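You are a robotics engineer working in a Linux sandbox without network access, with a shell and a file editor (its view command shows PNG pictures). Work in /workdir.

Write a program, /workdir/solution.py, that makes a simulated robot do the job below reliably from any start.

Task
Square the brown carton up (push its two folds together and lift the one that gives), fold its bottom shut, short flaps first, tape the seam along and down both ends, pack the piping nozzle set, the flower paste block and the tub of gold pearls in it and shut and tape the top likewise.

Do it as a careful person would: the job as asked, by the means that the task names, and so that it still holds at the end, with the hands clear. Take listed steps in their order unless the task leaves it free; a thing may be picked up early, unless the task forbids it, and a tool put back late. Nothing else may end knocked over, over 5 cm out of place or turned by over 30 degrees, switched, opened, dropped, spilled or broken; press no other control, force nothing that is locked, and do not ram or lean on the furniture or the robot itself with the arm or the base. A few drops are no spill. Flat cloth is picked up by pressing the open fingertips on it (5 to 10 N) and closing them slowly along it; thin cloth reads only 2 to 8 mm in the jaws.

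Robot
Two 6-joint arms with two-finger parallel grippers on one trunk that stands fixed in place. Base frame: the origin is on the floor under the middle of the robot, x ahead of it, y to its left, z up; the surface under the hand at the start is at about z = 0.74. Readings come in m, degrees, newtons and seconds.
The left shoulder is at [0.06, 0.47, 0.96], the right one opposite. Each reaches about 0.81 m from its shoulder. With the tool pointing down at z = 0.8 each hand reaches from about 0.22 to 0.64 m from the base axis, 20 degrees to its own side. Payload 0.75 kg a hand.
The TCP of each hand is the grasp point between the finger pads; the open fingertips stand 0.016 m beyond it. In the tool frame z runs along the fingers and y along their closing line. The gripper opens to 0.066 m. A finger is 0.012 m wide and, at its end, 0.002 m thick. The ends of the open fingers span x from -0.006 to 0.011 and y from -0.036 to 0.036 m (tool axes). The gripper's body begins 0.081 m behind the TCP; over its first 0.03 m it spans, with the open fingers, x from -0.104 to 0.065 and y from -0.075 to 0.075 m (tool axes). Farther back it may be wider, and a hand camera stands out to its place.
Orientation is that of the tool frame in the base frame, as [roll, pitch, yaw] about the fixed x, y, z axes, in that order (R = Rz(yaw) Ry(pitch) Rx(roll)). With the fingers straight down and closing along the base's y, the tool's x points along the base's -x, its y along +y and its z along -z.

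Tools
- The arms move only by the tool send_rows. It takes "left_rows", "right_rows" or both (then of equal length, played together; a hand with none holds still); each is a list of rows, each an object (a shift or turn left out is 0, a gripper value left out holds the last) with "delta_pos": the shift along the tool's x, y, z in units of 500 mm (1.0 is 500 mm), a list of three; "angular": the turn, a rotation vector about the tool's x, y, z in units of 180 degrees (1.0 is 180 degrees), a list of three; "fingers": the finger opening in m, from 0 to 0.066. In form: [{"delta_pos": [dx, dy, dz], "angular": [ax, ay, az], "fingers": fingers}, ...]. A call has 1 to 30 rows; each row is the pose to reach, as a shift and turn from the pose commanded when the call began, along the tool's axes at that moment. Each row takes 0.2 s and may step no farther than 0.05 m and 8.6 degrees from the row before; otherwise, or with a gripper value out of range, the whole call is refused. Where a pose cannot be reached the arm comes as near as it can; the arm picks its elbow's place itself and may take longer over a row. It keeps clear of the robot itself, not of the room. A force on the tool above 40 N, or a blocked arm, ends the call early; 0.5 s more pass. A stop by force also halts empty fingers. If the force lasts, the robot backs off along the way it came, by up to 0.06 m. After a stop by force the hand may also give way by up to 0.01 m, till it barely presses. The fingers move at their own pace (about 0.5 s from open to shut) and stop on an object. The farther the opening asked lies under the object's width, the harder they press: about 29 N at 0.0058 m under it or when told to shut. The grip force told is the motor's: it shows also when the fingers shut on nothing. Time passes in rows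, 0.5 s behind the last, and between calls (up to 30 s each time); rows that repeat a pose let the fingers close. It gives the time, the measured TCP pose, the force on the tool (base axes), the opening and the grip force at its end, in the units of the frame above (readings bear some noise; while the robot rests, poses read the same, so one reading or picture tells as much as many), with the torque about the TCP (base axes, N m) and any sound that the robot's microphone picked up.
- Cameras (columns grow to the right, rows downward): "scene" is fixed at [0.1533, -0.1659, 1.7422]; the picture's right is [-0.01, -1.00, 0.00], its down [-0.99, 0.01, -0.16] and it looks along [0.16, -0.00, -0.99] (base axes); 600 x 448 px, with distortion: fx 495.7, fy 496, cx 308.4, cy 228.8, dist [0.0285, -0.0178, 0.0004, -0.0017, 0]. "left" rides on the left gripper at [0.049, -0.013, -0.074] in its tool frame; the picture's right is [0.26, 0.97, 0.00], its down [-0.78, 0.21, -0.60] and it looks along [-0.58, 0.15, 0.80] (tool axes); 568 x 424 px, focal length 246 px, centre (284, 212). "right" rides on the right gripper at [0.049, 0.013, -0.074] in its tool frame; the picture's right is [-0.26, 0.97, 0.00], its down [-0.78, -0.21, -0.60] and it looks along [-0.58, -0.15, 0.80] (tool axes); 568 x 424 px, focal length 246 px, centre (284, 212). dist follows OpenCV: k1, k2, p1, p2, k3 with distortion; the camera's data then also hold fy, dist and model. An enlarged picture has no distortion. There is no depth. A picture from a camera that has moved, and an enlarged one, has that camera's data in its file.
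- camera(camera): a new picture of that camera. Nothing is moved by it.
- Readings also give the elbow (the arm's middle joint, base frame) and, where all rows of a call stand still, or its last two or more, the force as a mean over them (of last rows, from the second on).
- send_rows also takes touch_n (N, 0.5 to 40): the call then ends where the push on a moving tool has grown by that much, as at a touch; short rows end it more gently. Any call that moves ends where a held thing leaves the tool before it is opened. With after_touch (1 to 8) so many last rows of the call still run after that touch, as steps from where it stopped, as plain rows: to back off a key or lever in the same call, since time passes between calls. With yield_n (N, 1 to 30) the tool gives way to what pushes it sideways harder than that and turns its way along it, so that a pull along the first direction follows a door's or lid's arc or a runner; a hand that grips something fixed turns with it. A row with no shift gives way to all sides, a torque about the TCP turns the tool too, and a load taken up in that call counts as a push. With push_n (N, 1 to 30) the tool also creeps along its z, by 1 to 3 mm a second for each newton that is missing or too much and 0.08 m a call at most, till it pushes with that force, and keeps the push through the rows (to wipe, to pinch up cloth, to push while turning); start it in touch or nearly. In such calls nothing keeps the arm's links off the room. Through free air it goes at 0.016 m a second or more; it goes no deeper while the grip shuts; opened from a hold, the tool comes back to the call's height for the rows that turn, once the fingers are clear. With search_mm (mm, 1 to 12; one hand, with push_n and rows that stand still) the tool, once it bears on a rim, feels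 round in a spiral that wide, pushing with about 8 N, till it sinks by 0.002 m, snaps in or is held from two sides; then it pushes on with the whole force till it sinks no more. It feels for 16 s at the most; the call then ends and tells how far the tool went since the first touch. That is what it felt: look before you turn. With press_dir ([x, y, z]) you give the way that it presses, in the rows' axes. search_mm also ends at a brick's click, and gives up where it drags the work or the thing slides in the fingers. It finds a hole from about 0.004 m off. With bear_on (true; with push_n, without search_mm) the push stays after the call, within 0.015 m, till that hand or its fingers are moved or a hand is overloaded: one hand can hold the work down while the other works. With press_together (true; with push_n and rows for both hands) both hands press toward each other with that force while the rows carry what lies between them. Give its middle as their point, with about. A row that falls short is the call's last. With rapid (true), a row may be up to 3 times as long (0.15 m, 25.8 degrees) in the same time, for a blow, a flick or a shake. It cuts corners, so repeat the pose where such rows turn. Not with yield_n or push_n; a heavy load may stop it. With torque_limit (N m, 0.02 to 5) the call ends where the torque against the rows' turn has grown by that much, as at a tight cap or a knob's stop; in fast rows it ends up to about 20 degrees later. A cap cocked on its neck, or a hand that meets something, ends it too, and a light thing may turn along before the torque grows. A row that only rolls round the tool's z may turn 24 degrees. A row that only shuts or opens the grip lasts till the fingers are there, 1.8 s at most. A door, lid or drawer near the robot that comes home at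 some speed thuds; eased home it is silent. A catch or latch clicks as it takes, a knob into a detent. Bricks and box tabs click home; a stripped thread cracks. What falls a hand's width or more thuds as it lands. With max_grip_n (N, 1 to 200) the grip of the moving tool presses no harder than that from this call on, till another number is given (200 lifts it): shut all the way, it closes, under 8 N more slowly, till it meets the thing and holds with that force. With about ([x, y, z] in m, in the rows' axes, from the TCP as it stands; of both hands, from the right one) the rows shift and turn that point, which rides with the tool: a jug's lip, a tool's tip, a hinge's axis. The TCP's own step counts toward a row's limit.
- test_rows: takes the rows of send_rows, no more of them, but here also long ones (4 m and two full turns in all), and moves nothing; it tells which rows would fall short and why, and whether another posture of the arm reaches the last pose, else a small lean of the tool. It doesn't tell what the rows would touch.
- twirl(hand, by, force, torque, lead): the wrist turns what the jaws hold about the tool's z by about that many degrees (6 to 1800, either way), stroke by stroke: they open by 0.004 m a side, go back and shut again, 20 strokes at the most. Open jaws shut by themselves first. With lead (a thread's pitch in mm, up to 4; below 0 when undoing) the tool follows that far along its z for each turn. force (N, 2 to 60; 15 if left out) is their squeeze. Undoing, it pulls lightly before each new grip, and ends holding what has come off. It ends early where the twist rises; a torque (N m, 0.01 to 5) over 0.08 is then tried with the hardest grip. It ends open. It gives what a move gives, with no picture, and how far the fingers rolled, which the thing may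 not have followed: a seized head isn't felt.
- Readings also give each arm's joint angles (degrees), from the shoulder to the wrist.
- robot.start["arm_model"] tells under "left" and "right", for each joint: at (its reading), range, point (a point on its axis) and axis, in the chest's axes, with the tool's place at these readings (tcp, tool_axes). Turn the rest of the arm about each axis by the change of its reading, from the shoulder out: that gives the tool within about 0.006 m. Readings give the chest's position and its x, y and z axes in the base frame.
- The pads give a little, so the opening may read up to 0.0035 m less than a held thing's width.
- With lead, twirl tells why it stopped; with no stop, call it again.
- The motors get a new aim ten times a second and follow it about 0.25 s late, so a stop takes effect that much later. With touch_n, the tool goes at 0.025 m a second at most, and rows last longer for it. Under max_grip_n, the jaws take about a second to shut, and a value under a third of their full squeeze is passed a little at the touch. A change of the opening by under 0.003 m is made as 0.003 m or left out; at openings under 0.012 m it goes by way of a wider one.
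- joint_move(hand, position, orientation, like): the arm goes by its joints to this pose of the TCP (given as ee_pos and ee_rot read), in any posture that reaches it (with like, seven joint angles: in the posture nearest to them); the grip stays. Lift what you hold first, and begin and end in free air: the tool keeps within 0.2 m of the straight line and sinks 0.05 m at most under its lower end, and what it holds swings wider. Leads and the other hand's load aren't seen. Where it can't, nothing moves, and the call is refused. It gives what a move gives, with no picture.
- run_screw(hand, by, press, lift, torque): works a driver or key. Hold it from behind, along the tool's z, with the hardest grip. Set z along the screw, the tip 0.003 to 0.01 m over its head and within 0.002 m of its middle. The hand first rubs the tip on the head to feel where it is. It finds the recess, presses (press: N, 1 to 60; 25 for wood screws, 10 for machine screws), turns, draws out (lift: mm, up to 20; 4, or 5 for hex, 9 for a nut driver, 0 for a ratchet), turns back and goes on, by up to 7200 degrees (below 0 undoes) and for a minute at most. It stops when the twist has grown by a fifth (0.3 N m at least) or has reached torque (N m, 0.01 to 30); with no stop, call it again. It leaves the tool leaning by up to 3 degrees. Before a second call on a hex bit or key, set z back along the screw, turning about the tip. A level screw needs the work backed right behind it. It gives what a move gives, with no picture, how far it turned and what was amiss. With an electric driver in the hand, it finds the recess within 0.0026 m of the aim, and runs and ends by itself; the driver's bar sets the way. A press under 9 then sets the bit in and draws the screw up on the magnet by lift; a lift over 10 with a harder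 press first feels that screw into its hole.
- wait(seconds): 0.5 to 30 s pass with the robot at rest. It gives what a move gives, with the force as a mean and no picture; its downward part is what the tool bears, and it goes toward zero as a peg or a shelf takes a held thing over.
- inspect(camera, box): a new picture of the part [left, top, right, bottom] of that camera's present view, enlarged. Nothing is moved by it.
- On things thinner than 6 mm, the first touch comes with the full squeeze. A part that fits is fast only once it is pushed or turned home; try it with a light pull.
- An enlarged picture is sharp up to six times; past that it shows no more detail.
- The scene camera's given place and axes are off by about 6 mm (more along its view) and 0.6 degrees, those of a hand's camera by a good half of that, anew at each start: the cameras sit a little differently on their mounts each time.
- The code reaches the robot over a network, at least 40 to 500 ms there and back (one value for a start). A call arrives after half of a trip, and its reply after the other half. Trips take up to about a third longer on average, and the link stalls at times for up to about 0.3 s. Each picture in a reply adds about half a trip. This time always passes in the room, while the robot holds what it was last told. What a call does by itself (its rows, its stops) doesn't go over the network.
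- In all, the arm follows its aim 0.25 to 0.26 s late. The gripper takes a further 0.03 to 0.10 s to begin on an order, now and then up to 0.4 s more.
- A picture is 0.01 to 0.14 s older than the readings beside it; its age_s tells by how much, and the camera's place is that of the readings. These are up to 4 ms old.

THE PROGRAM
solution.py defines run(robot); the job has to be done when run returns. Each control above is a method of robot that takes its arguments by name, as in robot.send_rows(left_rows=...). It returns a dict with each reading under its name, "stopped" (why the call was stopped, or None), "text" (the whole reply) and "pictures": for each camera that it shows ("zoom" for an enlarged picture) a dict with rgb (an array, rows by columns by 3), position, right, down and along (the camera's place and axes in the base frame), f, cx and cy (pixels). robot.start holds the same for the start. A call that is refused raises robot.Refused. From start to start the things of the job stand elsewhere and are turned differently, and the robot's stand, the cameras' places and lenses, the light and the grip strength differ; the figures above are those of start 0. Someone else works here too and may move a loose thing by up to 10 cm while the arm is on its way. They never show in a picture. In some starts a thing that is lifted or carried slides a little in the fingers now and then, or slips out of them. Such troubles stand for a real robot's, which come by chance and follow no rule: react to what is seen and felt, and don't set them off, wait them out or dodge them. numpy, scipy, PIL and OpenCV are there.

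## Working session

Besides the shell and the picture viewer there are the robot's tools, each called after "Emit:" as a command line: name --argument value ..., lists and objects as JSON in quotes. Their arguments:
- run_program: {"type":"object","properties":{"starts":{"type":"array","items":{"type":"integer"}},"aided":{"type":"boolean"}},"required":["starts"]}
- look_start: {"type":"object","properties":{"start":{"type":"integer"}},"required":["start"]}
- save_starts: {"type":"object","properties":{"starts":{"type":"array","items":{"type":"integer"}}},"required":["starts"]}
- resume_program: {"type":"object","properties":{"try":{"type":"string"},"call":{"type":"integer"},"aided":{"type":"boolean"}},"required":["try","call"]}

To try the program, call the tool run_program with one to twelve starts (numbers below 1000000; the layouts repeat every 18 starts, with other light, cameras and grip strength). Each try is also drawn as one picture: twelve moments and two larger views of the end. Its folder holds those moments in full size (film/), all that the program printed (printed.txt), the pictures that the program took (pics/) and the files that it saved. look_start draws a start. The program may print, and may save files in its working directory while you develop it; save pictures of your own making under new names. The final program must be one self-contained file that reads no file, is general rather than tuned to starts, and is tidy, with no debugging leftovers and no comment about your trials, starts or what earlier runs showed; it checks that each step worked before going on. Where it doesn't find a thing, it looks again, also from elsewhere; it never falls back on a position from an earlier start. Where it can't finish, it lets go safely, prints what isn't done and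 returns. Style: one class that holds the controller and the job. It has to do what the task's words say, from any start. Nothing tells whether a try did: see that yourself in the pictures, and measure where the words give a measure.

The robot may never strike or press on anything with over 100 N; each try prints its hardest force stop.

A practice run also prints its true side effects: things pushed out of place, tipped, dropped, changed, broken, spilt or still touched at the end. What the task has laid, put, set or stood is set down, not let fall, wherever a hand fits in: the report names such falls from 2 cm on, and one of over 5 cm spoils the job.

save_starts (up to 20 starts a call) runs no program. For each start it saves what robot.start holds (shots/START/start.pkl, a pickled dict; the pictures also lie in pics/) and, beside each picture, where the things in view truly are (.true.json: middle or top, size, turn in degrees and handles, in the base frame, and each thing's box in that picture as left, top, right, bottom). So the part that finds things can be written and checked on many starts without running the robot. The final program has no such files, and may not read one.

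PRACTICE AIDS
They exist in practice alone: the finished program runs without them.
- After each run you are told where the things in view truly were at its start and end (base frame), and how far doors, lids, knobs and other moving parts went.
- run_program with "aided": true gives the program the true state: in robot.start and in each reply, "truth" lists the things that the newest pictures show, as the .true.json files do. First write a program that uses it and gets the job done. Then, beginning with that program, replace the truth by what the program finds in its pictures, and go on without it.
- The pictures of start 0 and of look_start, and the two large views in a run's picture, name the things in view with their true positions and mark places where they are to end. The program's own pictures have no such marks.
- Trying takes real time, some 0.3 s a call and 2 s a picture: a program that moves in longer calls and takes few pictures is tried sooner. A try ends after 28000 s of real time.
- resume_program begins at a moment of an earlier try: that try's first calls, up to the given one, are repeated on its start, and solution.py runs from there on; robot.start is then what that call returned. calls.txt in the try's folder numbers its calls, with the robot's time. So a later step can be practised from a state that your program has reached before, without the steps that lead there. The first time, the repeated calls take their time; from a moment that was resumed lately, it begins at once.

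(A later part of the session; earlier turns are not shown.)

Emit:
run_program --starts '[31,138,4,17]' --aided true

```text
start 31: the program ran to its end; ended at 237 s after 80 calls; force stops 0; side effects: none; picture: runs/070_start31/film.png
truly, at the start (base frame, m): brown carton middle [0.445, -0.201, 0.742], turned -116.0 degrees; piping nozzle set middle [0.354, 0.029, 0.76], turned -83.0 degrees; brown carton inside top [0.405, -0.181, 0.818], turned -116.0 degrees; flower paste block middle [0.439, 0.005, 0.757], turned -93.0 degrees; tub of gold pearls middle [0.525, 0.002, 0.772], turned -73.0 degrees; brown carton left bottom flap middle [0.382, -0.137, 0.748], turned to 0.0 degrees (shut 90.0, open 0.0); brown carton front bottom flap middle [0.365, -0.162, 0.742], turned to 0.0 degrees (shut 90.0, open 0.0); brown carton back wall middle [0.38, -0.336, 0.751], turned to 178.0 degrees (shut 90.0, open 0.0); brown carton back bottom flap middle [0.3, -0.297, 0.751], turned to 0.0 degrees (shut 90.0, open 0.0); brown carton right wall middle [0.367, -0.363, 0.744], turned to 2.0 degrees (shut 90.0, open 0.0); brown carton right bottom flap middle [0.29, -0.326, 0.744], turned to -0.0 degrees (shut 90.0, open 0.0); brown carton left wall middle [0.458, -0.174, 0.748], turned to 2.0 degrees (shut 90.0, open 0.0); brown carton back top flap middle [0.46, -0.374, 0.751], turned to 0.0 degrees (shut 90.0, open 0.0); brown carton right top flap middle [0.443, -0.4, 0.744], turned to -0.0 degrees (shut 90.0, open 0.0); brown carton front top flap middle [0.525, -0.239, 0.742], turned to 0.0 degrees (shut 90.0, open 0.0); brown carton left top flap middle [0.535, -0.21, 0.748], turned to 0.0 degrees (shut 90.0, open 0.0)
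truly, at the end (base frame, m): piping nozzle set middle [0.354, 0.029, 0.76], turned -83.0 degrees; flower paste block middle [0.439, 0.005, 0.757], turned -93.0 degrees; tub of gold pearls middle [0.525, 0.002, 0.772], turned -73.0 degrees; red tape gun middle [0.43, -0.577, 0.769], turned 14.0 degrees
truly, parts that move: brown carton left bottom flap turns from 90 (shut) to 0 (open) degrees: 0 at the start, 0 to 0 on the way, 0 at the end; brown carton front bottom flap turns from 90 (shut) to 0 (open) degrees: 0 at the start, 0 to 0 on the way, 0 at the end; brown carton back wall turns from 90 (shut) to 0 (open) degrees: 178 at the start, 178 to 178 on the way, 178 at the end; brown carton back bottom flap turns from 90 (shut) to 0 (open) degrees: 0 at the start, 0 to 0 on the way, 0 at the end; brown carton right wall turns from 90 (shut) to 0 (open) degrees: 2 at the start, 2 to 2 on the way, 2 at the end; brown carton right bottom flap turns from 90 (shut) to 0 (open) degrees: -0 at the start, -0 to -0 on the way, -0 at the end; brown carton left wall turns from 90 (shut) to 0 (open) degrees: 2 at the start, 2 to 2 on the way, 2 at the end; brown carton back top flap turns from 90 (shut) to 0 (open) degrees: 0 at the start, 0 to 0 on the way, 0 at the end
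FAIL Setback('the flower paste block is not seen') ['attempt:1101', 'seek:2117', 'seek:1210', 'expect:2162', 'expect:1031']

start 138: the program ran to its end; ended at 184 s after 75 calls; force stops 0; side effects: none; picture: runs/070_start138/film.png
truly, at the start (base frame, m): brown carton middle [0.346, -0.027, 0.742], turned -103.0 degrees; piping nozzle set middle [0.243, 0.197, 0.76], turned -85.0 degrees; brown carton inside top [0.302, -0.017, 0.818], turned -103.0 degrees; flower paste block middle [0.334, 0.194, 0.757], turned -75.0 degrees; tub of gold pearls middle [0.435, 0.198, 0.772], turned -106.0 degrees; brown carton back wall middle [0.312, -0.173, 0.751], turned to 178.0 degrees (shut 90.0, open 0.0); brown carton back top flap middle [0.398, -0.193, 0.751], turned to 0.0 degrees (shut 90.0, open 0.0); brown carton back bottom flap middle [0.225, -0.153, 0.751], turned to 0.0 degrees (shut 90.0, open 0.0); brown carton left wall middle [0.352, 0.002, 0.748], turned to 2.0 degrees (shut 90.0, open 0.0); brown carton front top flap middle [0.432, -0.047, 0.742], turned to 0.0 degrees (shut 90.0, open 0.0); brown carton left top flap middle [0.435, -0.017, 0.748], turned to 0.0 degrees (shut 90.0, open 0.0); brown carton front bottom flap middle [0.259, -0.007, 0.742], turned to 0.0 degrees (shut 90.0, open 0.0); brown carton left bottom flap middle [0.27, 0.021, 0.748], turned to 0.0 degrees (shut 90.0, open 0.0); carton leaflet middle [0.63, -0.135, 0.873], turned -91.0 degrees; red tape gun middle [0.349, -0.373, 0.769], turned 22.0 degrees
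truly, at the end (base frame, m): brown carton middle [0.346, -0.027, 0.742], turned -103.0 degrees; piping nozzle set middle [0.243, 0.197, 0.76], turned -85.0 degrees; brown carton inside top [0.302, -0.017, 0.818], turned -103.0 degrees; flower paste block middle [0.52, 0.349, 0.757], turned -89.0 degrees; tub of gold pearls middle [0.435, 0.198, 0.772], turned -106.0 degrees; brown carton left top flap middle [0.435, -0.017, 0.748], turned to 0.0 degrees (shut 90.0, open 0.0); brown carton left wall middle [0.352, 0.002, 0.748], turned to 2.0 degrees (shut 90.0, open 0.0)
truly, parts that move: brown carton back wall turns from 90 (shut) to 0 (open) degrees: 178 at the start, 178 to 178 on the way, 178 at the end; brown carton back top flap turns from 90 (shut) to 0 (open) degrees: 0 at the start, 0 to 0 on the way, 0 at the end; brown carton back bottom flap turns from 90 (shut) to 0 (open) degrees: 0 at the start, 0 to 0 on the way, 0 at the end; brown carton left wall turns from 90 (shut) to 0 (open) degrees: 2 at the start, 2 to 2 on the way, 2 at the end; brown carton front top flap turns from 90 (shut) to 0 (open) degrees: 0 at the start, 0 to 0 on the way, 0 at the end; brown carton left top flap turns from 90 (shut) to 0 (open) degrees: 0 at the start, 0 to 0 on the way, 0 at the end; brown carton front bottom flap turns from 90 (shut) to 0 (open) degrees: 0 at the start, 0 to 0 on the way, 0 at the end; brown carton left bottom flap turns from 90 (shut) to 0 (open) degrees: 0 at the start, 0 to 0 on the way, 0 at the end
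FAIL Setback('the piping nozzle set is out of reach') ['hover:2121', 'hover:1217', 'above:1243', '<lambda>:1284', 'grasps:1279']

start 4: the program ran to its end; ended at 1024 s after 597 calls; force stops 0; side effects: none; picture: runs/070_start4/film.png
truly, at the start (base frame, m): brown carton middle [0.361, -0.096, 0.742], turned -90.0 degrees; piping nozzle set middle [0.286, 0.167, 0.76], turned 114.0 degrees; brown carton inside top [0.316, -0.096, 0.818], turned -90.0 degrees; flower paste block middle [0.398, 0.14, 0.757], turned -172.0 degrees; tub of gold pearls middle [0.491, 0.114, 0.772], turned -91.0 degrees; brown carton left wall middle [0.361, -0.066, 0.748], turned to 2.0 degrees (shut 90.0, open 0.0); brown carton left top flap middle [0.446, -0.066, 0.748], turned to 0.0 degrees (shut 90.0, open 0.0); brown carton front top flap middle [0.45, -0.096, 0.742], turned to 0.0 degrees (shut 90.0, open 0.0); brown carton back wall middle [0.361, -0.246, 0.751], turned to 178.0 degrees (shut 90.0, open 0.0); brown carton back top flap middle [0.449, -0.246, 0.751], turned to 0.0 degrees (shut 90.0, open 0.0); brown carton left bottom flap middle [0.276, -0.066, 0.748], turned to 0.0 degrees (shut 90.0, open 0.0); brown carton front bottom flap middle [0.272, -0.096, 0.742], turned to 0.0 degrees (shut 90.0, open 0.0); brown carton back bottom flap middle [0.272, -0.246, 0.751], turned to 0.0 degrees (shut 90.0, open 0.0); carton leaflet middle [0.682, -0.145, 0.873], turned -96.0 degrees; red tape gun middle [0.415, -0.482, 0.769], turned -2.0 degrees
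truly, at the end (base frame, m): brown carton middle [0.307, -0.213, 0.792], turned 142.0 degrees; red tape gun middle [0.415, -0.48, 0.769], turned 0.0 degrees
truly, parts that move: brown carton left wall turns from 90 (shut) to 0 (open) degrees: 2 at the start, 2 to 135 on the way, 92.1 at the end; brown carton left top flap turns from 90 (shut) to 0 (open) degrees: 0 at the start, 0 to 138.8 on the way, 90 at the end; brown carton front top flap turns from 90 (shut) to 0 (open) degrees: 0 at the start, -28.5 to 90.3 on the way, 90.2 at the end; brown carton back wall turns from 90 (shut) to 0 (open) degrees: 178 at the start, 45 to 178 on the way, 87.9 at the end; brown carton back top flap turns from 90 (shut) to 0 (open) degrees: 0 at the start, -28.2 to 90.3 on the way, 90.3 at the end; brown carton left bottom flap turns from 90 (shut) to 0 (open) degrees: 0 at the start, -0.2 to 147.1 on the way, 89.7 at the end; brown carton front bottom flap turns from 90 (shut) to 0 (open) degrees: 0 at the start, -3.9 to 90.4 on the way, 90 at the end; brown carton back bottom flap turns from 90 (shut) to 0 (open) degrees: 0 at the start, -22.7 to 90.4 on the way, 90 at the end

start 17: the program ran to its end; ended at 503 s after 277 calls; force stops 0; side effects: kit gun was pushed out of place; picture: runs/070_start17/film.png
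truly, at the start (base frame, m): brown carton middle [0.32, -0.1, 0.742], turned -90.0 degrees; piping nozzle set middle [0.23, 0.092, 0.76], turned -169.0 degrees; brown carton inside top [0.275, -0.1, 0.818], turned -90.0 degrees; flower paste block middle [0.35, 0.125, 0.757], turned -90.0 degrees; tub of gold pearls middle [0.445, 0.105, 0.772], turned -90.0 degrees; red tape gun middle [0.345, -0.495, 0.769], turned 10.0 degrees; brown carton left wall middle [0.32, -0.07, 0.748], turned to 2.0 degrees (shut 90.0, open 0.0); brown carton left top flap middle [0.405, -0.07, 0.748], turned to 0.0 degrees (shut 90.0, open 0.0); brown carton left bottom flap middle [0.235, -0.07, 0.748], turned to 0.0 degrees (shut 90.0, open 0.0); brown carton right top flap middle [0.405, -0.28, 0.744], turned to -0.0 degrees (shut 90.0, open 0.0); brown carton front top flap middle [0.409, -0.1, 0.742], turned to 0.0 degrees (shut 90.0, open 0.0); brown carton back top flap middle [0.409, -0.25, 0.751], turned to 0.0 degrees (shut 90.0, open 0.0); brown carton front bottom flap middle [0.231, -0.1, 0.742], turned to 0.0 degrees (shut 90.0, open 0.0); brown carton back wall middle [0.32, -0.25, 0.751], turned to 178.0 degrees (shut 90.0, open 0.0); brown carton back bottom flap middle [0.231, -0.25, 0.751], turned to 0.0 degrees (shut 90.0, open 0.0); carton leaflet middle [0.64, -0.175, 0.873], turned -90.0 degrees
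truly, at the end (base frame, m): piping nozzle set middle [0.411, 0.346, 0.76], turned -89.0 degrees; brown carton inside top [0.266, -0.066, 0.818], turned -86.0 degrees; flower paste block middle [0.501, 0.344, 0.757], turned -89.0 degrees; tub of gold pearls middle [0.492, 0.248, 0.772], turned -84.0 degrees; red tape gun middle [0.417, -0.502, 0.769], turned 24.0 degrees
truly, parts that move: brown carton left wall turns from 90 (shut) to 0 (open) degrees: 2 at the start, 2 to 2 on the way, 2 at the end; brown carton left top flap turns from 90 (shut) to 0 (open) degrees: 0 at the start, 0 to 0 on the way, 0 at the end; brown carton left bottom flap turns from 90 (shut) to 0 (open) degrees: 0 at the start, 0 to 0 on the way, 0 at the end; brown carton right top flap turns from 90 (shut) to 0 (open) degrees: -0 at the start, -0 to -0 on the way, 0 at the end; brown carton front top flap turns from 90 (shut) to 0 (open) degrees: 0 at the start, 0 to 0 on the way, 0 at the end; brown carton back top flap turns from 90 (shut) to 0 (open) degrees: 0 at the start, 0 to 0 on the way, 0 at the end; brown carton front bottom flap turns from 90 (shut) to 0 (open) degrees: 0 at the start, 0 to 0.1 on the way, 0.1 at the end; brown carton back wall turns from 90 (shut) to 0 (open) degrees: 178 at the start, 178 to 178 on the way, 178 at the end
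FAIL Setback('the carton does not stay open') ['<lambda>:2010', 'attempt:1101', 'square_up:1474', 'expect:2162', 'expect:1031']
```

```bash
cd /workdir; for r in 31 138 17; do echo == $r; cut -c1-330 runs/070_start$r/out.txt | head -48; done
```

```text
== 31
vh0.42 vh0.68 vh0.42 vh0.72 34 cal [ 2.  6. -0.]
38 seek leaf [ 3 16 -1] 1.8
!right hand out of reach, approached as far as the arm can: row 8 (row 8: joint 6 at its end (1 is at the shoul !right hand out of reach, approached as far as the arm can: row 6 (row 6: joint 6 at its end (1 is at the shoul !right hand out of reach, approached as far as the arm can: row 18 (row 18: joint 6 at its end (1 is at th
51 seek pipi [2 6 0] 1.6
63 seek flow [ 13   0 -12] 1.2
seek: the flower paste block is not seen
80 seek flow [ 45 -18 -15] 1.0
seek: the flower paste block is not seen
FAIL Setback('the flower paste block is not seen') ['attempt:1101', 'seek:2117', 'seek:1210', 'expect:2162', 'expect:1031']
== 138
vh0.66 vh0.66 28 cal [-8.  0. -1.]
30 seek leaf [-7 11  0] 1.6
32 seek tape [-5  2  1] 1.8
34 seek pipi [-12  -3  -1] 2.2
36 seek flow [-9  0  0] 2.3
40 seek tub  [-6 -2  0] 2.5
43 hover flow [-9 -1 -1] 2.5
54 seek pipi [-12  -3  -1] 2.2
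park: the piping nozzle set is out of reach
61 seek pipi [-12  -2  -1] 2.2
park: the piping nozzle set is out of reach
68 seek pipi [-12  -2  -1] 2.3
park: the piping nozzle set is out of reach
75 seek pipi [-12  -2  -1] 2.2
park: the piping nozzle set is out of reach
FAIL Setback('the piping nozzle set is out of reach') ['hover:2121', 'hover:1217', 'above:1243', '<lambda>:1284', 'grasps:1279']
== 17
25 cal [10. -1. -0.]
26 seek leaf [10  0  0] 1.8
!right hand out of reach, approached as far as the arm can: row 25 (row 25: joint 6 at its end (1 is at the sho 30 seek tape [11 -2  0] 2.1
32 seek pipi [11 -1  0] 3.2
34 seek flow [10 -3  0] 2.9
36 seek tub  [11 -1  0] 2.8
40 hover flow [11  0 -1] 2.6
52 hover pipi [12 -1  0] 2.9
64 hover tub  [12  1  0] 1.2
77 hover tape [7 1 0] 1.7
MARK 1 82 t169
84 tube [ 330. -100.   90.    2.] err [10. -0. -0.  3.] s0.72
86 conf [ 0 -1  0] 1.00 1.00
91 felt 8 9 98 conf [0 0 0] 1.00 1.00
104 felt 10 13 0.9/8.4 0.0/10.6 2.4/6.6 4.3/7.4 5.4/8.3 4.9/10.3 4.2/10.6 115 13 sh 2.0 t 0 y -90.0 c [ 320 -100  742]  d 31 Le[-10 -16   6] Re[-24   0   0]
118 perch 0.0 sh 2.0 t 0 y -90.0 c [ 320 -100  742]  d  Le[ -4 -11   5] Re[-34  -6  -7]
123 bent sh 2.0 t 0 y -90.0 c [ 320 -100  742]  d  Le[-1  2  0] Re[-35 -14 -15]
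126 tube [327. -51.  90.   2.] err [ 7. 49. -0.  3.] s0.66
square_up: the carton does not stay open
133 tube [328. -51.  90.   2.] err [ 8. 49. -0.  3.] s0.68
136 conf [0 0 0] 0.98 0.99
142 felt 8 13 0.7/6.8 0.1/8.5 2.5/4.8 4.2/5.7 4.8/7.2 4.8/8.0 4.0/8.7 153 13 sh 2.0 t 0 y -90.0 c [ 320 -100  742]  d 31 Le[ -9 -16   7] Re[-24  -1   0]
156 perch 0.0 sh 2.0 t 0 y -90.0 c [ 320 -100  742]  d  Le[ -4 -11   6] Re[-33  -7  -8]
161 bent sh 2.0 t 0 y -90.0 c [ 320 -100  742]  d  Le[-2  1  0] Re[-35 -15 -15]
164 tube [326. -54.  91.   2.] err [ 6. 46.  1.  3.] s0.65
square_up: the carton does not stay open
171 tube [326. -54.  91.   2.] err [ 6. 46.  1.  3.] s0.69
174 conf [0 0 0] 1.00 0.99
179 felt 13 12 2.6/7.8 1.8/12.0 2.1/10.8 3.2/9.8 4.1/10.0 3.9/11.3 3.9/11.1 190 13 sh 2.0 t 0 y -90.0 c [ 320 -100  742]  d 32 Le[-10 -15   5] Re[-24   0   0]
193 perch 0.0 sh 2.0 t 0 y -90.0 c [ 320 -100  742]  d  Le[ -5 -10   3] Re[-33  -7  -6]
198 bent sh 2.0 t 0 y -90.0 c [ 320 -100  742]  d  Le[-2  2 -1] Re[-35 -15 -14]
201 tube [324. -61.  92.   2.] err [ 4. 39.  2.  3.] s0.63
square_up: the carton does not stay open
208 tube [324. -61.  92.   2.] err [ 4. 39.  2.  3.] s0.61
211 conf [0 0 0] 1.00 0.99
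217 felt 10 13 1.7/7.4 1.4/10.0 0.8/10.2 3.2/6.7 4.8/7.6 5.2/9.2 5.2/9.7 228 13 sh 2.0 t 0 y -90.0 c [ 320 -100  742]  d 32 Le[ -9 -15   8] Re[-25   2  -1]
231 perch 0.0 sh 2.0 t 0 y -90.0 c [ 320 -100  742]  d  Le[ -5 -10   5] Re[-35  -6  -8]
236 bent sh 2.0 t 0 y -90.0 c [ 320 -100  742]  d  Le[-2  2 -3] Re[-34 -14 -14]
239 tube [322. -64.  93.   2.] err [ 2. 36.  3.  3.] s0.61
square_up: the carton does not stay open
246 tube [322. -64.  93.   2.] err [ 2. 36.  3.  3.] s0.62
249 conf [0 1 0] 0.99 0.99
255 felt 8 13 1.4/6.0 0.1/9.3 0.8/6.9 1.9/6.4 2.3/7.2 2.3/7.7 3.0/6.9 266 13 sh 2.0 t 0 y -86.0 c [311 -63 742]  d 32 Le[ -6 -16   9] Re[-25   0   0]
269 perch 0.0 sh 2.0 t 0 y -86.0 c [311 -63 742]  d  Le[ -3 -10   7] Re[-33  -6  -8]
274 bent sh 2.0 t 0 y -86.0 c [311 -63 742]  d  Le[-1  1 -1] Re[-33 -14 -14]
277 tube [321. -64.  93.   2.] err [10. -1. -1.  3.] s0.62
square_up: the carton does not stay open
FAIL Setback('the carton does not stay open') ['<lambda>:2010', 'attempt:1101', 'square_up:1474', 'expect:2162', 'expect:1031']
```

```bash
cd /workdir; ls; wc -l src/*.py; cat src/d_survey.py
```

```text
exp
out
pics
runs
shots
solution.py
src
start0
tools
x
   210 src/a_geom.py
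   118 src/b_things.py
   252 src/b_vision.py
    72 src/b_w_calib.py
   205 src/b_x_match.py
   269 src/c_ctrl.py
   107 src/d_survey.py
    97 src/e_items.py
   148 src/f_square.py
   148 src/g_flaps.py
   262 src/h_tape.py
    76 src/i_turn.py
    61 src/j_job.py
     4 src/z_run.py
  2029 total

    # ------------------------------------------------------------ survey

    def sights(self, point, radius, hands):
        """Pictures of a place, for as long as more are asked for: the scene camera's, then those of these free hands."""
        if self.overhead:
            yield self.look("scene", point, radius)
        for h in sorted(hands, key=lambda h: np.linalg.norm(point - shoulder(h))):
            before = self.want[h]
            self.go(**{h: overlooking(h, point)}, by_joints=True, rest=1)
            view = self.look(h)
            self.go(**{h: before}, by_joints=True)
            yield view

    def find(self, fit, point, radius, hands):
        """Looks at the carton till fit(view), which gives its place and the share of its outline found, convinces."""
        found = []
        for view in self.sights(point, radius, hands):
            found.append(fit(view))
            self.note_view(view, found[-1])
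            if found[-1][1] > 0.6:
                break
        place, self.share = max(found, key=lambda f: f[1])
        self.expect(self.share > 0.35, "the carton is not seen")
        return place

    def find_flat(self, near):
        return self.find(fit_flat, vec(*near[:2], TABLE), 0.38, HANDS)

    def find_tube(self, guess):
        return self.find(lambda view: fit_tube(view, guess), vec(*guess[:2], TABLE + 0.05) - 0.04 * heading(guess[2]), 0.3, HANDS)

    def find_carton(self, guess, hands):
        """The standing carton, near where it is expected and with its flaps about as they are believed to be."""
        return self.find(lambda view: fit_carton(view, guess), guess.centre, 0.22, hands)

    def calibrate(self):
        """Learns the offsets of joints and cameras by looking at the flat carton from several sides."""
        flat = self.find_flat(TABLE_MIDDLE)
        middle = vec(*flat[:2], TABLE + 0.005) - 0.075 * heading(flat[2])
        shots = [(self.look("scene", middle, 0.23), "scene", None)] if self.overhead else []
        for h in HANDS:
            for angles in SURVEY:
                self.go(**{h: looking_at(h, middle, *angles)}, by_joints=True, rest=1)
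                shots.append((self.snap(h), h, self.read_joints(h)))
            self.rest(h)
        self.expect((np.abs(self.find_flat(TABLE_MIDDLE) - flat) < (0.008, 0.008, 2)).all(), "the carton was moved during the survey")
        errors, flat, sound = solve_errors(shots, flat)
        self.expect(sound, "the survey's pictures do not agree")
        for h in HANDS:
            self.model[h] = self.model[h] + errors[h][:6] - self.errors[h][:6]
            self.want[h] = Goal(*forward(h, self.model[h])[:2])
        self.errors = errors
        return flat

    def confirm(self, shape, place):
        """With the hands near it, makes sure that the carton has not been moved from this place (x, y, bearing)."""
        if not self.overhead:
            return
        view, spread = self.look("scene", np.vstack(shape(place)).mean(0), 0.23), vec(0.02, 0.02, 5)
        here = fit_outline(view, shape, place, spread / 8, (4,), 2.5)[2]
        other, _, there = fit_outline(view, shape, rough_place(view, shape, place, range(-24, 25, 6)), spread, (20, 8, 3), 2.5)
        self.note_confirm(other - place, here, there)
        self.expect(there < here + 0.15 or (np.abs(other - place) < (0.012, 0.012, 6)).all(), "the carton has been moved")

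    def confirm_carton(self):
        self.confirm(lambda x: self.box.moved(x).blocks(), np.r_[self.box.centre[:2], bearing(self.box.u)])

    def seek(self, name, closely=False):
        """Finds a thing anywhere: in the scene's picture unless told, else with a hand's camera from several places."""
        (hand, low, high, _, sights), leaflet = WHERE[name], None if name == LEAFLET else self.places[LEAFLET]
        place, likeness = None, 0
        if self.overhead and not closely:
            place, likeness = find_pattern(self.look(), name, low, high, leaflet)
            if name != LEAFLET:
                view = self.look("scene", vec(*place[:2], TABLE + 0.04), 0.2 if name == GUN else 0.09)
                place, likeness = find_pattern(view, name, place[:2] - 0.03, place[:2] + 0.03, leaflet)
        for sight in sights:
            if likeness > SURE[name]:
                break
            self.go(**{hand: looking_at(hand, *sight)}, by_joints=True, rest=1)
            place, likeness = find_pattern(self.look(hand), name, low, high, leaflet)
        self.note_found("seek", name, place, likeness)
        self.expect(likeness > SURE[name], f"the {name} is not seen")
        self.places[name] = place

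    def hover(self, hand, name, above):
        """Takes the hand over a thing, where above(place) is its goal, till its camera shows the thing there."""
        for _ in range(4):
            before = self.places[name]
            self.go(**{hand: above(before)}, by_joints=True, rest=1)
            self.settle(hand)
            place, likeness = find_pattern(self.look(hand), name, before[:2] - 0.11, before[:2] + 0.11, self.places[LEAFLET])
            self.note_found("hover", name, place, likeness)
            moved, turned = np.linalg.norm((place - before)[:2]), 0 if name == TUB else abs(wrap(place[2] - before[2], 180))
            if likeness > SURE[name] or likeness > SURE[name] / 2 and moved < 0.012 and turned < 6:
                self.places[name] = place
                if moved < 0.02 and turned < 15:
                    return place
            else:
                self.go(**{hand: shifted(self.want[hand], 0.08 * Z)})
                self.rest(hand)
                self.seek(name)
                if np.linalg.norm((self.places[name] - before)[:2]) < 0.008:
                    self.go(**{hand: above(self.places[name])}, by_joints=True, rest=1)
                    return self.places[name]
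        raise Setback(f"the {name} does not stay in its place")
```

```bash
cd /workdir; cat src/b_vision.py; cat src/b_things.py
```

```text
# ---------------------------------------------------------------- pictures

# A picture with its camera: place, axes (right, down, along as columns) and lens.
View = namedtuple("View", "rgb p R f centre dist")


def view_of(picture):
    return View(np.asarray(picture["rgb"]), vec(*picture["position"]),
                np.column_stack([picture[k] for k in ("right", "down", "along")]).astype(float),
                vec(picture["f"], picture.get("fy", picture["f"])), vec(picture["cx"], picture["cy"]),
                vec(*picture.get("dist", np.zeros(5))))


def project(view, points):
    """Pixels (column, row) of points in the base frame."""
    local = (np.asarray(points) - view.p) @ view.R
    depth = np.maximum(local[..., 2], 0.01)
    x, y = local[..., 0] / depth, local[..., 1] / depth
    k1, k2, p1, p2, k3 = view.dist
    r = np.minimum(x * x + y * y, 2.5)
    gain = 1 + r * (k1 + r * (k2 + r * k3))
    bent = np.stack([x * gain + 2 * p1 * x * y + p2 * (r + 2 * x * x), y * gain + p1 * (r + 2 * y * y) + 2 * p2 * x * y], -1)
    return bent * view.f + view.centre - 0.5


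def sample(image, pixels):
    """Image values at pixels (n, m, 2); nan outside the picture."""
    pixels = np.asarray(pixels, np.float32)
    return cv2.remap(image, pixels[..., 0], pixels[..., 1], cv2.INTER_LINEAR,
                     borderMode=cv2.BORDER_CONSTANT, borderValue=(np.nan,) * 4)


def silhouette(view, solids, grow=1):
    """Mask of convex solids, each given by its corners."""
    mask = np.zeros((view.rgb.shape[0] * grow, view.rgb.shape[1] * grow), np.uint8)
    for corners in solids:
        pixels = np.clip((project(view, corners) + 0.5) * grow - 0.5, -9000, 9000)
        cv2.fillConvexPoly(mask, cv2.convexHull(np.round(pixels * 8).astype(np.int32)), 1, shift=3)
    return mask


def blanked(view, solids):
    """The view with these solids painted black."""
    return view._replace(rgb=view.rgb * (1 - silhouette(view, solids))[..., None])


def past_base(view):
    """The view with the robot's base painted black."""
    rows, columns = np.indices(view.rgb.shape[:2])
    rays = np.dstack([(np.dstack([columns, rows]) - view.centre) / view.f, np.ones_like(rows)]) @ view.R.T
    dx, dz = BASE_EDGE + 0.005 - view.p[::2]
    return view._replace(rgb=view.rgb * (rays[..., 0] * dz < rays[..., 2] * dx)[..., None])


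CUBE = np.array([[i, j, k] for i in (0, 1) for j in (0, 1) for k in (0, 1)], float)
CUBE_EDGES = [(i, j) for i in range(8) for j in range(i) if np.abs(CUBE[i] - CUBE[j]).sum() == 1]


def block(corner, a, b, c):
    """The eight corners of a block with these three edges."""
    return corner + CUBE @ np.array([a, b, c])


def arm_solids(hand, q):
    """Hulls round the gripper, the wrist and the two links of an arm."""
    p, R, points, _ = forward(hand, q)
    ball = (CUBE - 0.5) * 0.085
    return [p + (BODY * vec(1.08, 1.08, 1)) @ R.T] + [np.vstack([a + ball, b + ball]) for a, b in (
        (p - 0.12 * R[:, 2], points[3]), (points[3], points[2]), (points[2], points[1]))]


def outline(view, blocks, spacing=0.008):
    """Points on the blocks' joint outline: each as weights of the corners, and the outward normal in the picture."""
    corners = np.vstack(blocks)
    weights, ends = [], []
    for n, solid in enumerate(blocks):
        for i, j in CUBE_EDGES:
            count = int(np.linalg.norm(solid[i] - solid[j]) / spacing)
            for t in (np.arange(count) + 0.5) / max(count, 1):
                row = np.zeros(len(corners))
                row[[8 * n + i, 8 * n + j]] = 1 - t, t
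                weights.append(row)
                ends.append(unit(solid[j] - solid[i]))
    weights = np.array(weights)
    points = weights @ corners
    pixels = project(view, points)
    along = project(view, points + 0.001 * np.array(ends)) - pixels
    normals = along[:, ::-1] * [1, -1] / (np.linalg.norm(along, axis=1, keepdims=True) + 1e-9)
    mask = silhouette(view, blocks, 3).astype(np.float32)
    reach = np.array([-4, -0.8, 0.8, 4])[None, :, None]
    inside = sample(mask, (pixels[:, None] + reach * normals[:, None] + 0.5) * 3 - 0.5)
    outward = inside[:, :2].mean(1) - inside[:, 2:].mean(1)
    keep = np.abs(np.nan_to_num(outward)) > 0.85
    return weights[keep], normals[keep] * np.sign(outward[keep])[:, None]


def tints(view):
    """Lightness, warmth (red against blue) and greenness of each pixel."""
    rgb = cv2.GaussianBlur(view.rgb.astype(np.float32), (0, 0), 0.7) + 3
    return rgb.mean(2), np.log(rgb[..., 0] / rgb[..., 2]), np.log(rgb[..., 1] ** 2 / (rgb[..., 0] * rgb[..., 2]))


def card_map(view, expected):
    """+1 where the picture shows brown card, -1 where it shows the grey table, 0 for anything else, nan if blanked."""
    light, warm, green = tints(view)
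    light = light / np.percentile(light, 75)
    near = cv2.dilate(expected, np.ones((81, 81), np.uint8)) > 0
    grey = np.percentile(warm[(light > 0.35) & near], 15) if ((light > 0.35) & near).any() else 0
    seed = (expected > 0) & (light > 0.1) & (warm > grey + 0.15)
    if seed.sum() < 50:
        return np.zeros_like(light)
    card = min(np.median(warm[seed]), grey + 0.5)
    score = np.clip((warm - (card + grey) / 2) / (0.35 * (card - grey)), -1, 1)
    gaudy = (light > 0.45) & ((warm > card + 1.3 * (card - grey)) | (np.abs(green - np.median(green[near])) > 0.3))
    score[gaudy | ((light < 0.3) & (score < 1))] = 0
    return np.where(view.rgb.any(2), score, np.nan).astype(np.float32)


def find_edges(score, pixels, normals, reach, window=4):
    """How far along each normal the card really ends; nan where no clear edge is seen."""
    steps = np.arange(-reach - window, reach + window + 0.25, 0.5)
    profile = np.nan_to_num(sample(score, pixels[:, None] + steps[None, :, None] * normals[:, None]))
    total = np.c_[np.zeros(len(profile)), np.cumsum(profile, 1)]
    n = 2 * window
    inner, outer = (total[:, n:-n] - total[:, :-2 * n]) / n, (total[:, 2 * n:] - total[:, n:-n]) / n
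    places = steps[n - 1:-n] + 0.25
    best = np.argmax(inner - outer - 0.2 * np.abs(places) / reach, 1)
    rows = np.arange(len(best))
    a, b = inner[rows, best], outer[rows, best]
    return np.where((a > 0.5) & (b < -0.4), places[best] + (a + b) * window / 2 * 0.5, np.nan)


def fit_outline(view, shape, guess, spread, reaches, slack=1.5):
    """Fits the parameters of shape(parameters), a list of blocks, to the edge of the card in the picture.
    Returns them, the matched edge points, and the share of the outline that was confirmed, where the picture tells."""
    x = np.array(guess, float)
    score = card_map(view, silhouette(view, shape(x)))
    for reach in reaches:
        blocks = shape(x)
        weights, normals = outline(view, blocks)
        pixels = project(view, weights @ np.vstack(blocks))
        off = find_edges(score, pixels, normals, reach) if len(pixels) else np.zeros(0)
        found = np.isfinite(off)
        if found.sum() < 12:
            return x, None, 0.0
        match = weights[found], pixels[found] + off[found, None] * normals[found], normals[found]
        x = least_squares(lambda x: np.r_[edge_errors(view, shape(x), match), (x - guess) / spread], x,
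                          loss="soft_l1", f_scale=max(0.4, reach / 8), x_scale=spread, max_nfev=12).x
    telling = found | (np.abs(sample(score, pixels[:, None] + vec(-5, 5)[:, None] * normals[:, None])) > 0.6).all(1)
    return x, match, np.sum(np.abs(edge_errors(view, shape(x), match)) < slack) / max(40, telling.sum())


def edge_errors(view, blocks, match):
    weights, targets, normals = match
    return ((project(view, weights @ np.vstack(blocks)) - targets) * normals).sum(1)


GRID = 0.004
GROUND = np.stack(np.meshgrid(np.arange(0.06, 0.98, GRID), np.arange(-0.84, 0.66, GRID), [0.0], indexing="ij"), -1)[:, :, 0]


def from_above(view, image, height):
    """An image laid out on the level at this height: rows along x, columns along y; nan where unseen."""
    points = GROUND + height * Z
    ahead = (points - view.p) @ view.R[:, 2] > 0.03
    return np.where(ahead, sample(image, project(view, points)), np.nan)


def colours(view):
    """Lightness, warmth and greenness of each pixel, against those of the grey table."""
    light, warm, green = tints(view)
    light = light / np.percentile(light, 75)
    lit = light > 0.35
    plain = lit & (np.hypot(warm - np.percentile(warm[lit], 35), green - np.median(green[lit])) < 0.12)
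    return light, np.where(light > 0.04, warm - np.median(warm[plain]), 0), np.where(light > 0.04, green - np.median(green[plain]), 0)


def best_rectangle(view, height, length, width, turns):
    """Where a brown rectangle of this size lies on that level: its middle and the direction of its length."""
    score = np.nan_to_num(from_above(view, card_score(view), height))
    offsets = np.stack(np.meshgrid(*[np.arange(-62, 63) * GRID] * 2, [0.0], indexing="ij"), -1)[:, :, 0]
    results = []
    for turn in turns:
        beyond = np.maximum(np.abs(offsets @ heading(turn)) - length / 2, np.abs(offsets @ heading(turn + 90)) - width / 2)
        template = np.where(beyond < 0, 1, np.where(beyond < 0.02, -1, 0)).astype(np.float32)
        response = cv2.filter2D(score.astype(np.float32), -1, template, borderType=cv2.BORDER_CONSTANT)
        results.append((response.max(), turn, GROUND[np.unravel_index(response.argmax(), response.shape)]))
    _, turn, middle = max(results, key=lambda r: r[0])
    return middle, turn


def card_score(view):
    """+1 for brown card, -1 for other lit things, 0 for dark ones."""
    light, warm, green = colours(view)
    card = np.where(light > 0.4, (warm > 0.17) & (warm < 0.95) & (np.abs(green) < 0.2), warm > 0.25)
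    return np.where(card | (light > 0.3), 2.0 * card - 1, 0).astype(np.float32)


def rough_place(view, shape, guess, turns, within=0.13):
    """Shifts and turns shape(x, y, bearing, ...) till its silhouette covers the card in the picture best."""
    small = view._replace(rgb=view.rgb[::4, ::4], f=view.f / 4, centre=view.centre / 4)
    score = cv2.resize(card_score(view), small.rgb.shape[1::-1], interpolation=cv2.INTER_AREA)
    middle = np.vstack(shape(guess)).mean(0)
    gain = (project(small, middle + 0.01 * np.array([X, Y])) - project(small, middle)).T / 0.01
    reach = int(within * np.abs(gain).max())
    padded, results = np.pad(score, reach), []
    for turn in turns:
        x = np.r_[guess[:2], guess[2] + turn, guess[3:]]
        mask = silhouette(small, shape(x))
        response = cv2.matchTemplate(padded, 2.0 * mask.astype(np.float32) - cv2.dilate(mask, np.ones((9, 9), np.uint8)), cv2.TM_CCORR)
        row, column = np.unravel_index(response.argmax(), response.shape)
        x[:2] += np.linalg.solve(gain, vec(column, row) - reach)
        results.append((response.max(), x))
    return max(results, key=lambda r: r[0])[1]


def fit_flat(view):
    """The flat carton, wherever it lies: x, y and bearing of its front wall, and the share of its outline that was confirmed."""
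    middle, turn = best_rectangle(view, TABLE + 0.01, 0.36, 0.25, range(15, 150, 3))
    return fit_outline(view, flat_shape, np.r_[(middle + 0.075 * heading(turn))[:2], turn], vec(0.02, 0.02, 5), (25, 8, 3))[::2]


def fit_tube(view, guess):
    """Likewise the carton on its front wall, flat or opened, with its shear."""
    fits = [fit_outline(view, lying_shape, rough_place(view, lying_shape, np.r_[guess[:3], shear], range(-24, 25, 6)),
                        vec(0.02, 0.02, 5, 20), (20, 8, 3), 2.5)[::2] for shear in (10, 45, 87)]
    flat, share = fit_flat(view)
    return max([fit for fit in fits if fit[0][3] > 15] + [(np.r_[flat, 2], share)], key=lambda fit: fit[1])


def fit_carton(view, guess):
    """The standing carton that fits the picture best, and the share of its outline that was confirmed."""
    def carton(x):
        return Carton(vec(x[0], x[1], guess.centre[2]), heading(x[2]), tuple(x[4:]), x[3])

    def shape(x):
        return carton(x).blocks()

    start = rough_place(view, shape, np.r_[guess.centre[:2], bearing(guess.u), guess.shear, guess.flaps], range(-24, 25, 6))
    x, _, share = fit_outline(view, shape, start, vec(0.02, 0.02, 5, 2, 1, 1, 1, 1), (20, 10, 5, 3), 2.5)
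    return carton(x)._replace(flaps=guess.flaps), share


def tape_contrast(view, points, across):
    """For each point on the seam's line, how much redder it is there than on the card to either side."""
    def redness(offsets):
        return np.median(sample(red, project(view, points[:, None] + np.multiply.outer(offsets, across))), 1)

    _, warm, green = tints(view)
    red = (0.65 * warm - 0.5 * green).astype(np.float32)
    return np.min([redness(np.linspace(-0.012, 0.012, 9)) - redness(side * np.linspace(0.04, 0.06, 7)) for side in (-1, 1)], 0)

# ---------------------------------------------------------------- the things

HALF_LENGTH, HALF_WIDTH, CARD = 0.105, 0.075, 0.0035    # the carton, inside
SHORT_HINGE, LONG_HINGE, FLAP = 0.047, 0.051, 0.075     # hinges above its middle, length of the flaps
SLOT = 0.002                                            # a flap is shorter than its wall at each side
ON_FLAPS, ON_BOTTOM = TABLE + 0.126, TABLE + 0.0545     # height of its middle


FRONT, LEFT, BACK, RIGHT = range(4)                     # walls and flaps, by where they stand

# How a hand pinches a flap: how far from its middle, and leaning how much along it towards its camera's side.
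Pinch = namedtuple("Pinch", "hand flap along lean")
HOLD_FRONT, HOLD_BACK = Pinch("right", FRONT, -0.045, -25), Pinch("left", BACK, 0.045, 25)
HOLDS, BENDS = (HOLD_FRONT, HOLD_BACK), (Pinch("right", FRONT, -0.04, 8), Pinch("left", BACK, 0.045, 8))
BEND_LEFT = Pinch("right", LEFT, 0.0, -15)

# Where the carton stands (x, y, bearing) on a cramped and on a roomy table, by purpose and by whether it is upright.
SPOTS = {("folding", False): ((0.325, -0.078, 134), (0.337, -0.078, 137)),
         ("closing", False): ((0.312, -0.15, 131), (0.34, -0.132, 136)),
         ("taping", False): ((0.32, -0.15, 134), (0.345, -0.135, 139)),
         ("turning", False): ((0.34, -0.01, 175), (0.34, -0.01, 175)),
         ("packing", True): ((0.335, 0.05, 140), (0.335, 0.05, 140)),
         ("folding", True): ((0.32, -0.11, 125), (0.35, -0.075, 137)),
         ("closing", True): ((0.31, -0.16, 129), (0.352, -0.15, 133)),
         ("taping", True): ((0.315, -0.16, 131), (0.355, -0.15, 135))}


class Carton(namedtuple("Carton", "centre u flaps shear", defaults=((0, 0, 0, 0), 90.0))):
    """A standing carton: u runs along its seam to the left, v across it to the back; its upper flaps' angles."""

    @property
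    def v(self):
        return np.cross(self.u, Z)

    def at(self, along, across, up):
        return self.centre + along * self.u + across * self.v + up * Z

    def hinge(self, flap):
        """The middle of an upper flap's hinge, and the outward normal of its wall."""
        slant = sind(self.shear) * self.v - cosd(self.shear) * self.u
        side = 1 if flap in (LEFT, BACK) else -1
        if flap in (FRONT, BACK):
            return self.centre + side * HALF_WIDTH * slant + LONG_HINGE * Z, side * self.v
        return self.centre + side * HALF_LENGTH * self.u + SHORT_HINGE * Z, side * np.cross(Z, slant)

    def on_flap(self, flap, angle, radius, along=0.0, off=CARD / 2):
        """A point on an upper flap at this angle: so far from its hinge, along it and off its inner face."""
        hinge, out = self.hinge(flap)
        sideways = self.u if flap in (FRONT, BACK) else np.cross(out, Z) * np.sign(out @ self.u)
        return hinge + along * sideways + radius * (Z * cosd(angle) - out * sind(angle)) + off * (out * cosd(angle) + Z * sind(angle))

    def folded(self, flap, angle):
        return self._replace(flaps=tuple(angle if k == flap else a for k, a in enumerate(self.flaps)))

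    def near(self, other, distance, degrees):
        return np.linalg.norm(self.centre - other.centre) < distance and self.u @ other.u > cosd(degrees)

    def moved(self, x):
        return self._replace(centre=vec(x[0], x[1], self.centre[2]), u=heading(x[2]))

    def blocks(self):
        lower = (0 if self.centre[2] > ON_BOTTOM + 0.03 else 90,) * 4
        return [b @ np.array([self.u, self.v, Z]) + self.centre for b in carton_blocks(self.shear, lower, self.flaps)]


def carton_blocks(shear=90.0, bottom=(0, 0, 0, 0), top=(0, 0, 0, 0)):
    """Walls and flaps (front, left, back, right; flaps in degrees from open) in the carton's own axes:
    x along the front wall to the left, y from it to the back wall, z from bottom to top."""
    slant = vec(-cosd(shear), sind(shear), 0)
    corner, blocks = -HALF_LENGTH * X - HALF_WIDTH * slant, []
    for i, (way, length, hinge) in enumerate([(X, 2 * HALF_LENGTH, LONG_HINGE), (slant, 2 * HALF_WIDTH, SHORT_HINGE),
                                              (-X, 2 * HALF_LENGTH, LONG_HINGE), (-slant, 2 * HALF_WIDTH, SHORT_HINGE)]):
        out = np.cross(way, Z)
        blocks.append(block(corner - hinge * Z, length * way, 2 * hinge * Z, CARD * out))
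        for end, angle in ((-Z, bottom[i]), (Z, top[i])):
            blocks.append(block(corner + hinge * end + SLOT * way, (length - 2 * SLOT) * way,
                                FLAP * (end * cosd(angle) - out * sind(angle)), CARD * (out * cosd(angle) + end * sind(angle))))
        corner = corner + length * way
    return blocks


def lying_shape(x):
    """The carton on its front wall; x: that wall's middle (x, y), the bearing of its length, the shear."""
    u = heading(x[2])
    R = np.column_stack([u, Z, np.cross(u, Z)])
    middle = vec(x[0], x[1], TABLE + CARD) + R @ vec(-cosd(x[3]), sind(x[3]), 0) * HALF_WIDTH
    return [b @ R.T + middle for b in carton_blocks(x[3])]


def flat_shape(x):
    return lying_shape(np.r_[x[:3], 2.0])



NOZZLES, PASTE, TUB, GUN, LEAFLET = "piping nozzle set", "flower paste block", "tub of gold pearls", "tape gun", "leaflet"
LEAFLET_LEAN = 30
ITEMS = {NOZZLES: (0.09, 0.052, 0.04, 1.0), PASTE: (0.085, 0.05, 0.034, 2.0), TUB: (0.048, 0.048, 0.064, 0.8)}  # size, weight

# The tape gun, in its own axes from the middle of its roll: x towards the nose, z out of its upper side as it lies.
GUN_LOAD, GUN_LEVEL = (5.2, vec(0.032, -0.015, -0.1)), TABLE + 0.029    # its weight, and where the wrist feels that
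ROLLER, GUN_GRIP, HANDLE_TOP = vec(0.1055, -0.0625, 0), vec(-0.0815, -0.0275, -0.003), vec(-0.1255, -0.0275, 0.016)
ROLLING = LONG_HINGE + CARD + 0.012                     # the roller on the shut flaps, above the carton's middle
GUN_BODY = np.array([c + r * heading(a) + z * Z for c, r in ((ZERO, 0.054), (ROLLER, 0.012), (vec(-0.178, -0.0275, 0), 0.011))
                     for a in range(0, 360, 30) for z in (-0.028, 0.028)])


def gun_grasp(gun, slant):
    """The hand on the handle of the gun as it lies at (x, y, bearing): upright, to drag it, or with the
    camera towards its nose and the fingers slanting that way, which keeps it from sagging when lifted."""
    R = spin(Z, gun[2])
    return Goal(vec(*gun[:2], GUN_LEVEL) + R @ GUN_GRIP, R @ (axes(-Z, -X) if slant is None else axes(vec(sind(slant), 0, -cosd(slant)), X)))


def leaflet_gap(leaflet, points):
    """How far points stay from the leaflet, whose foot has its middle at (x, y, bearing)."""
    x, y, z = ((points - vec(*leaflet[:2], TABLE)) @ spin(Z, leaflet[2])).T
    return np.max([z * sind(LEAFLET_LEAN) - y * cosd(LEAFLET_LEAN), np.abs(x) - 0.21, z - 0.265], 0).min()
```

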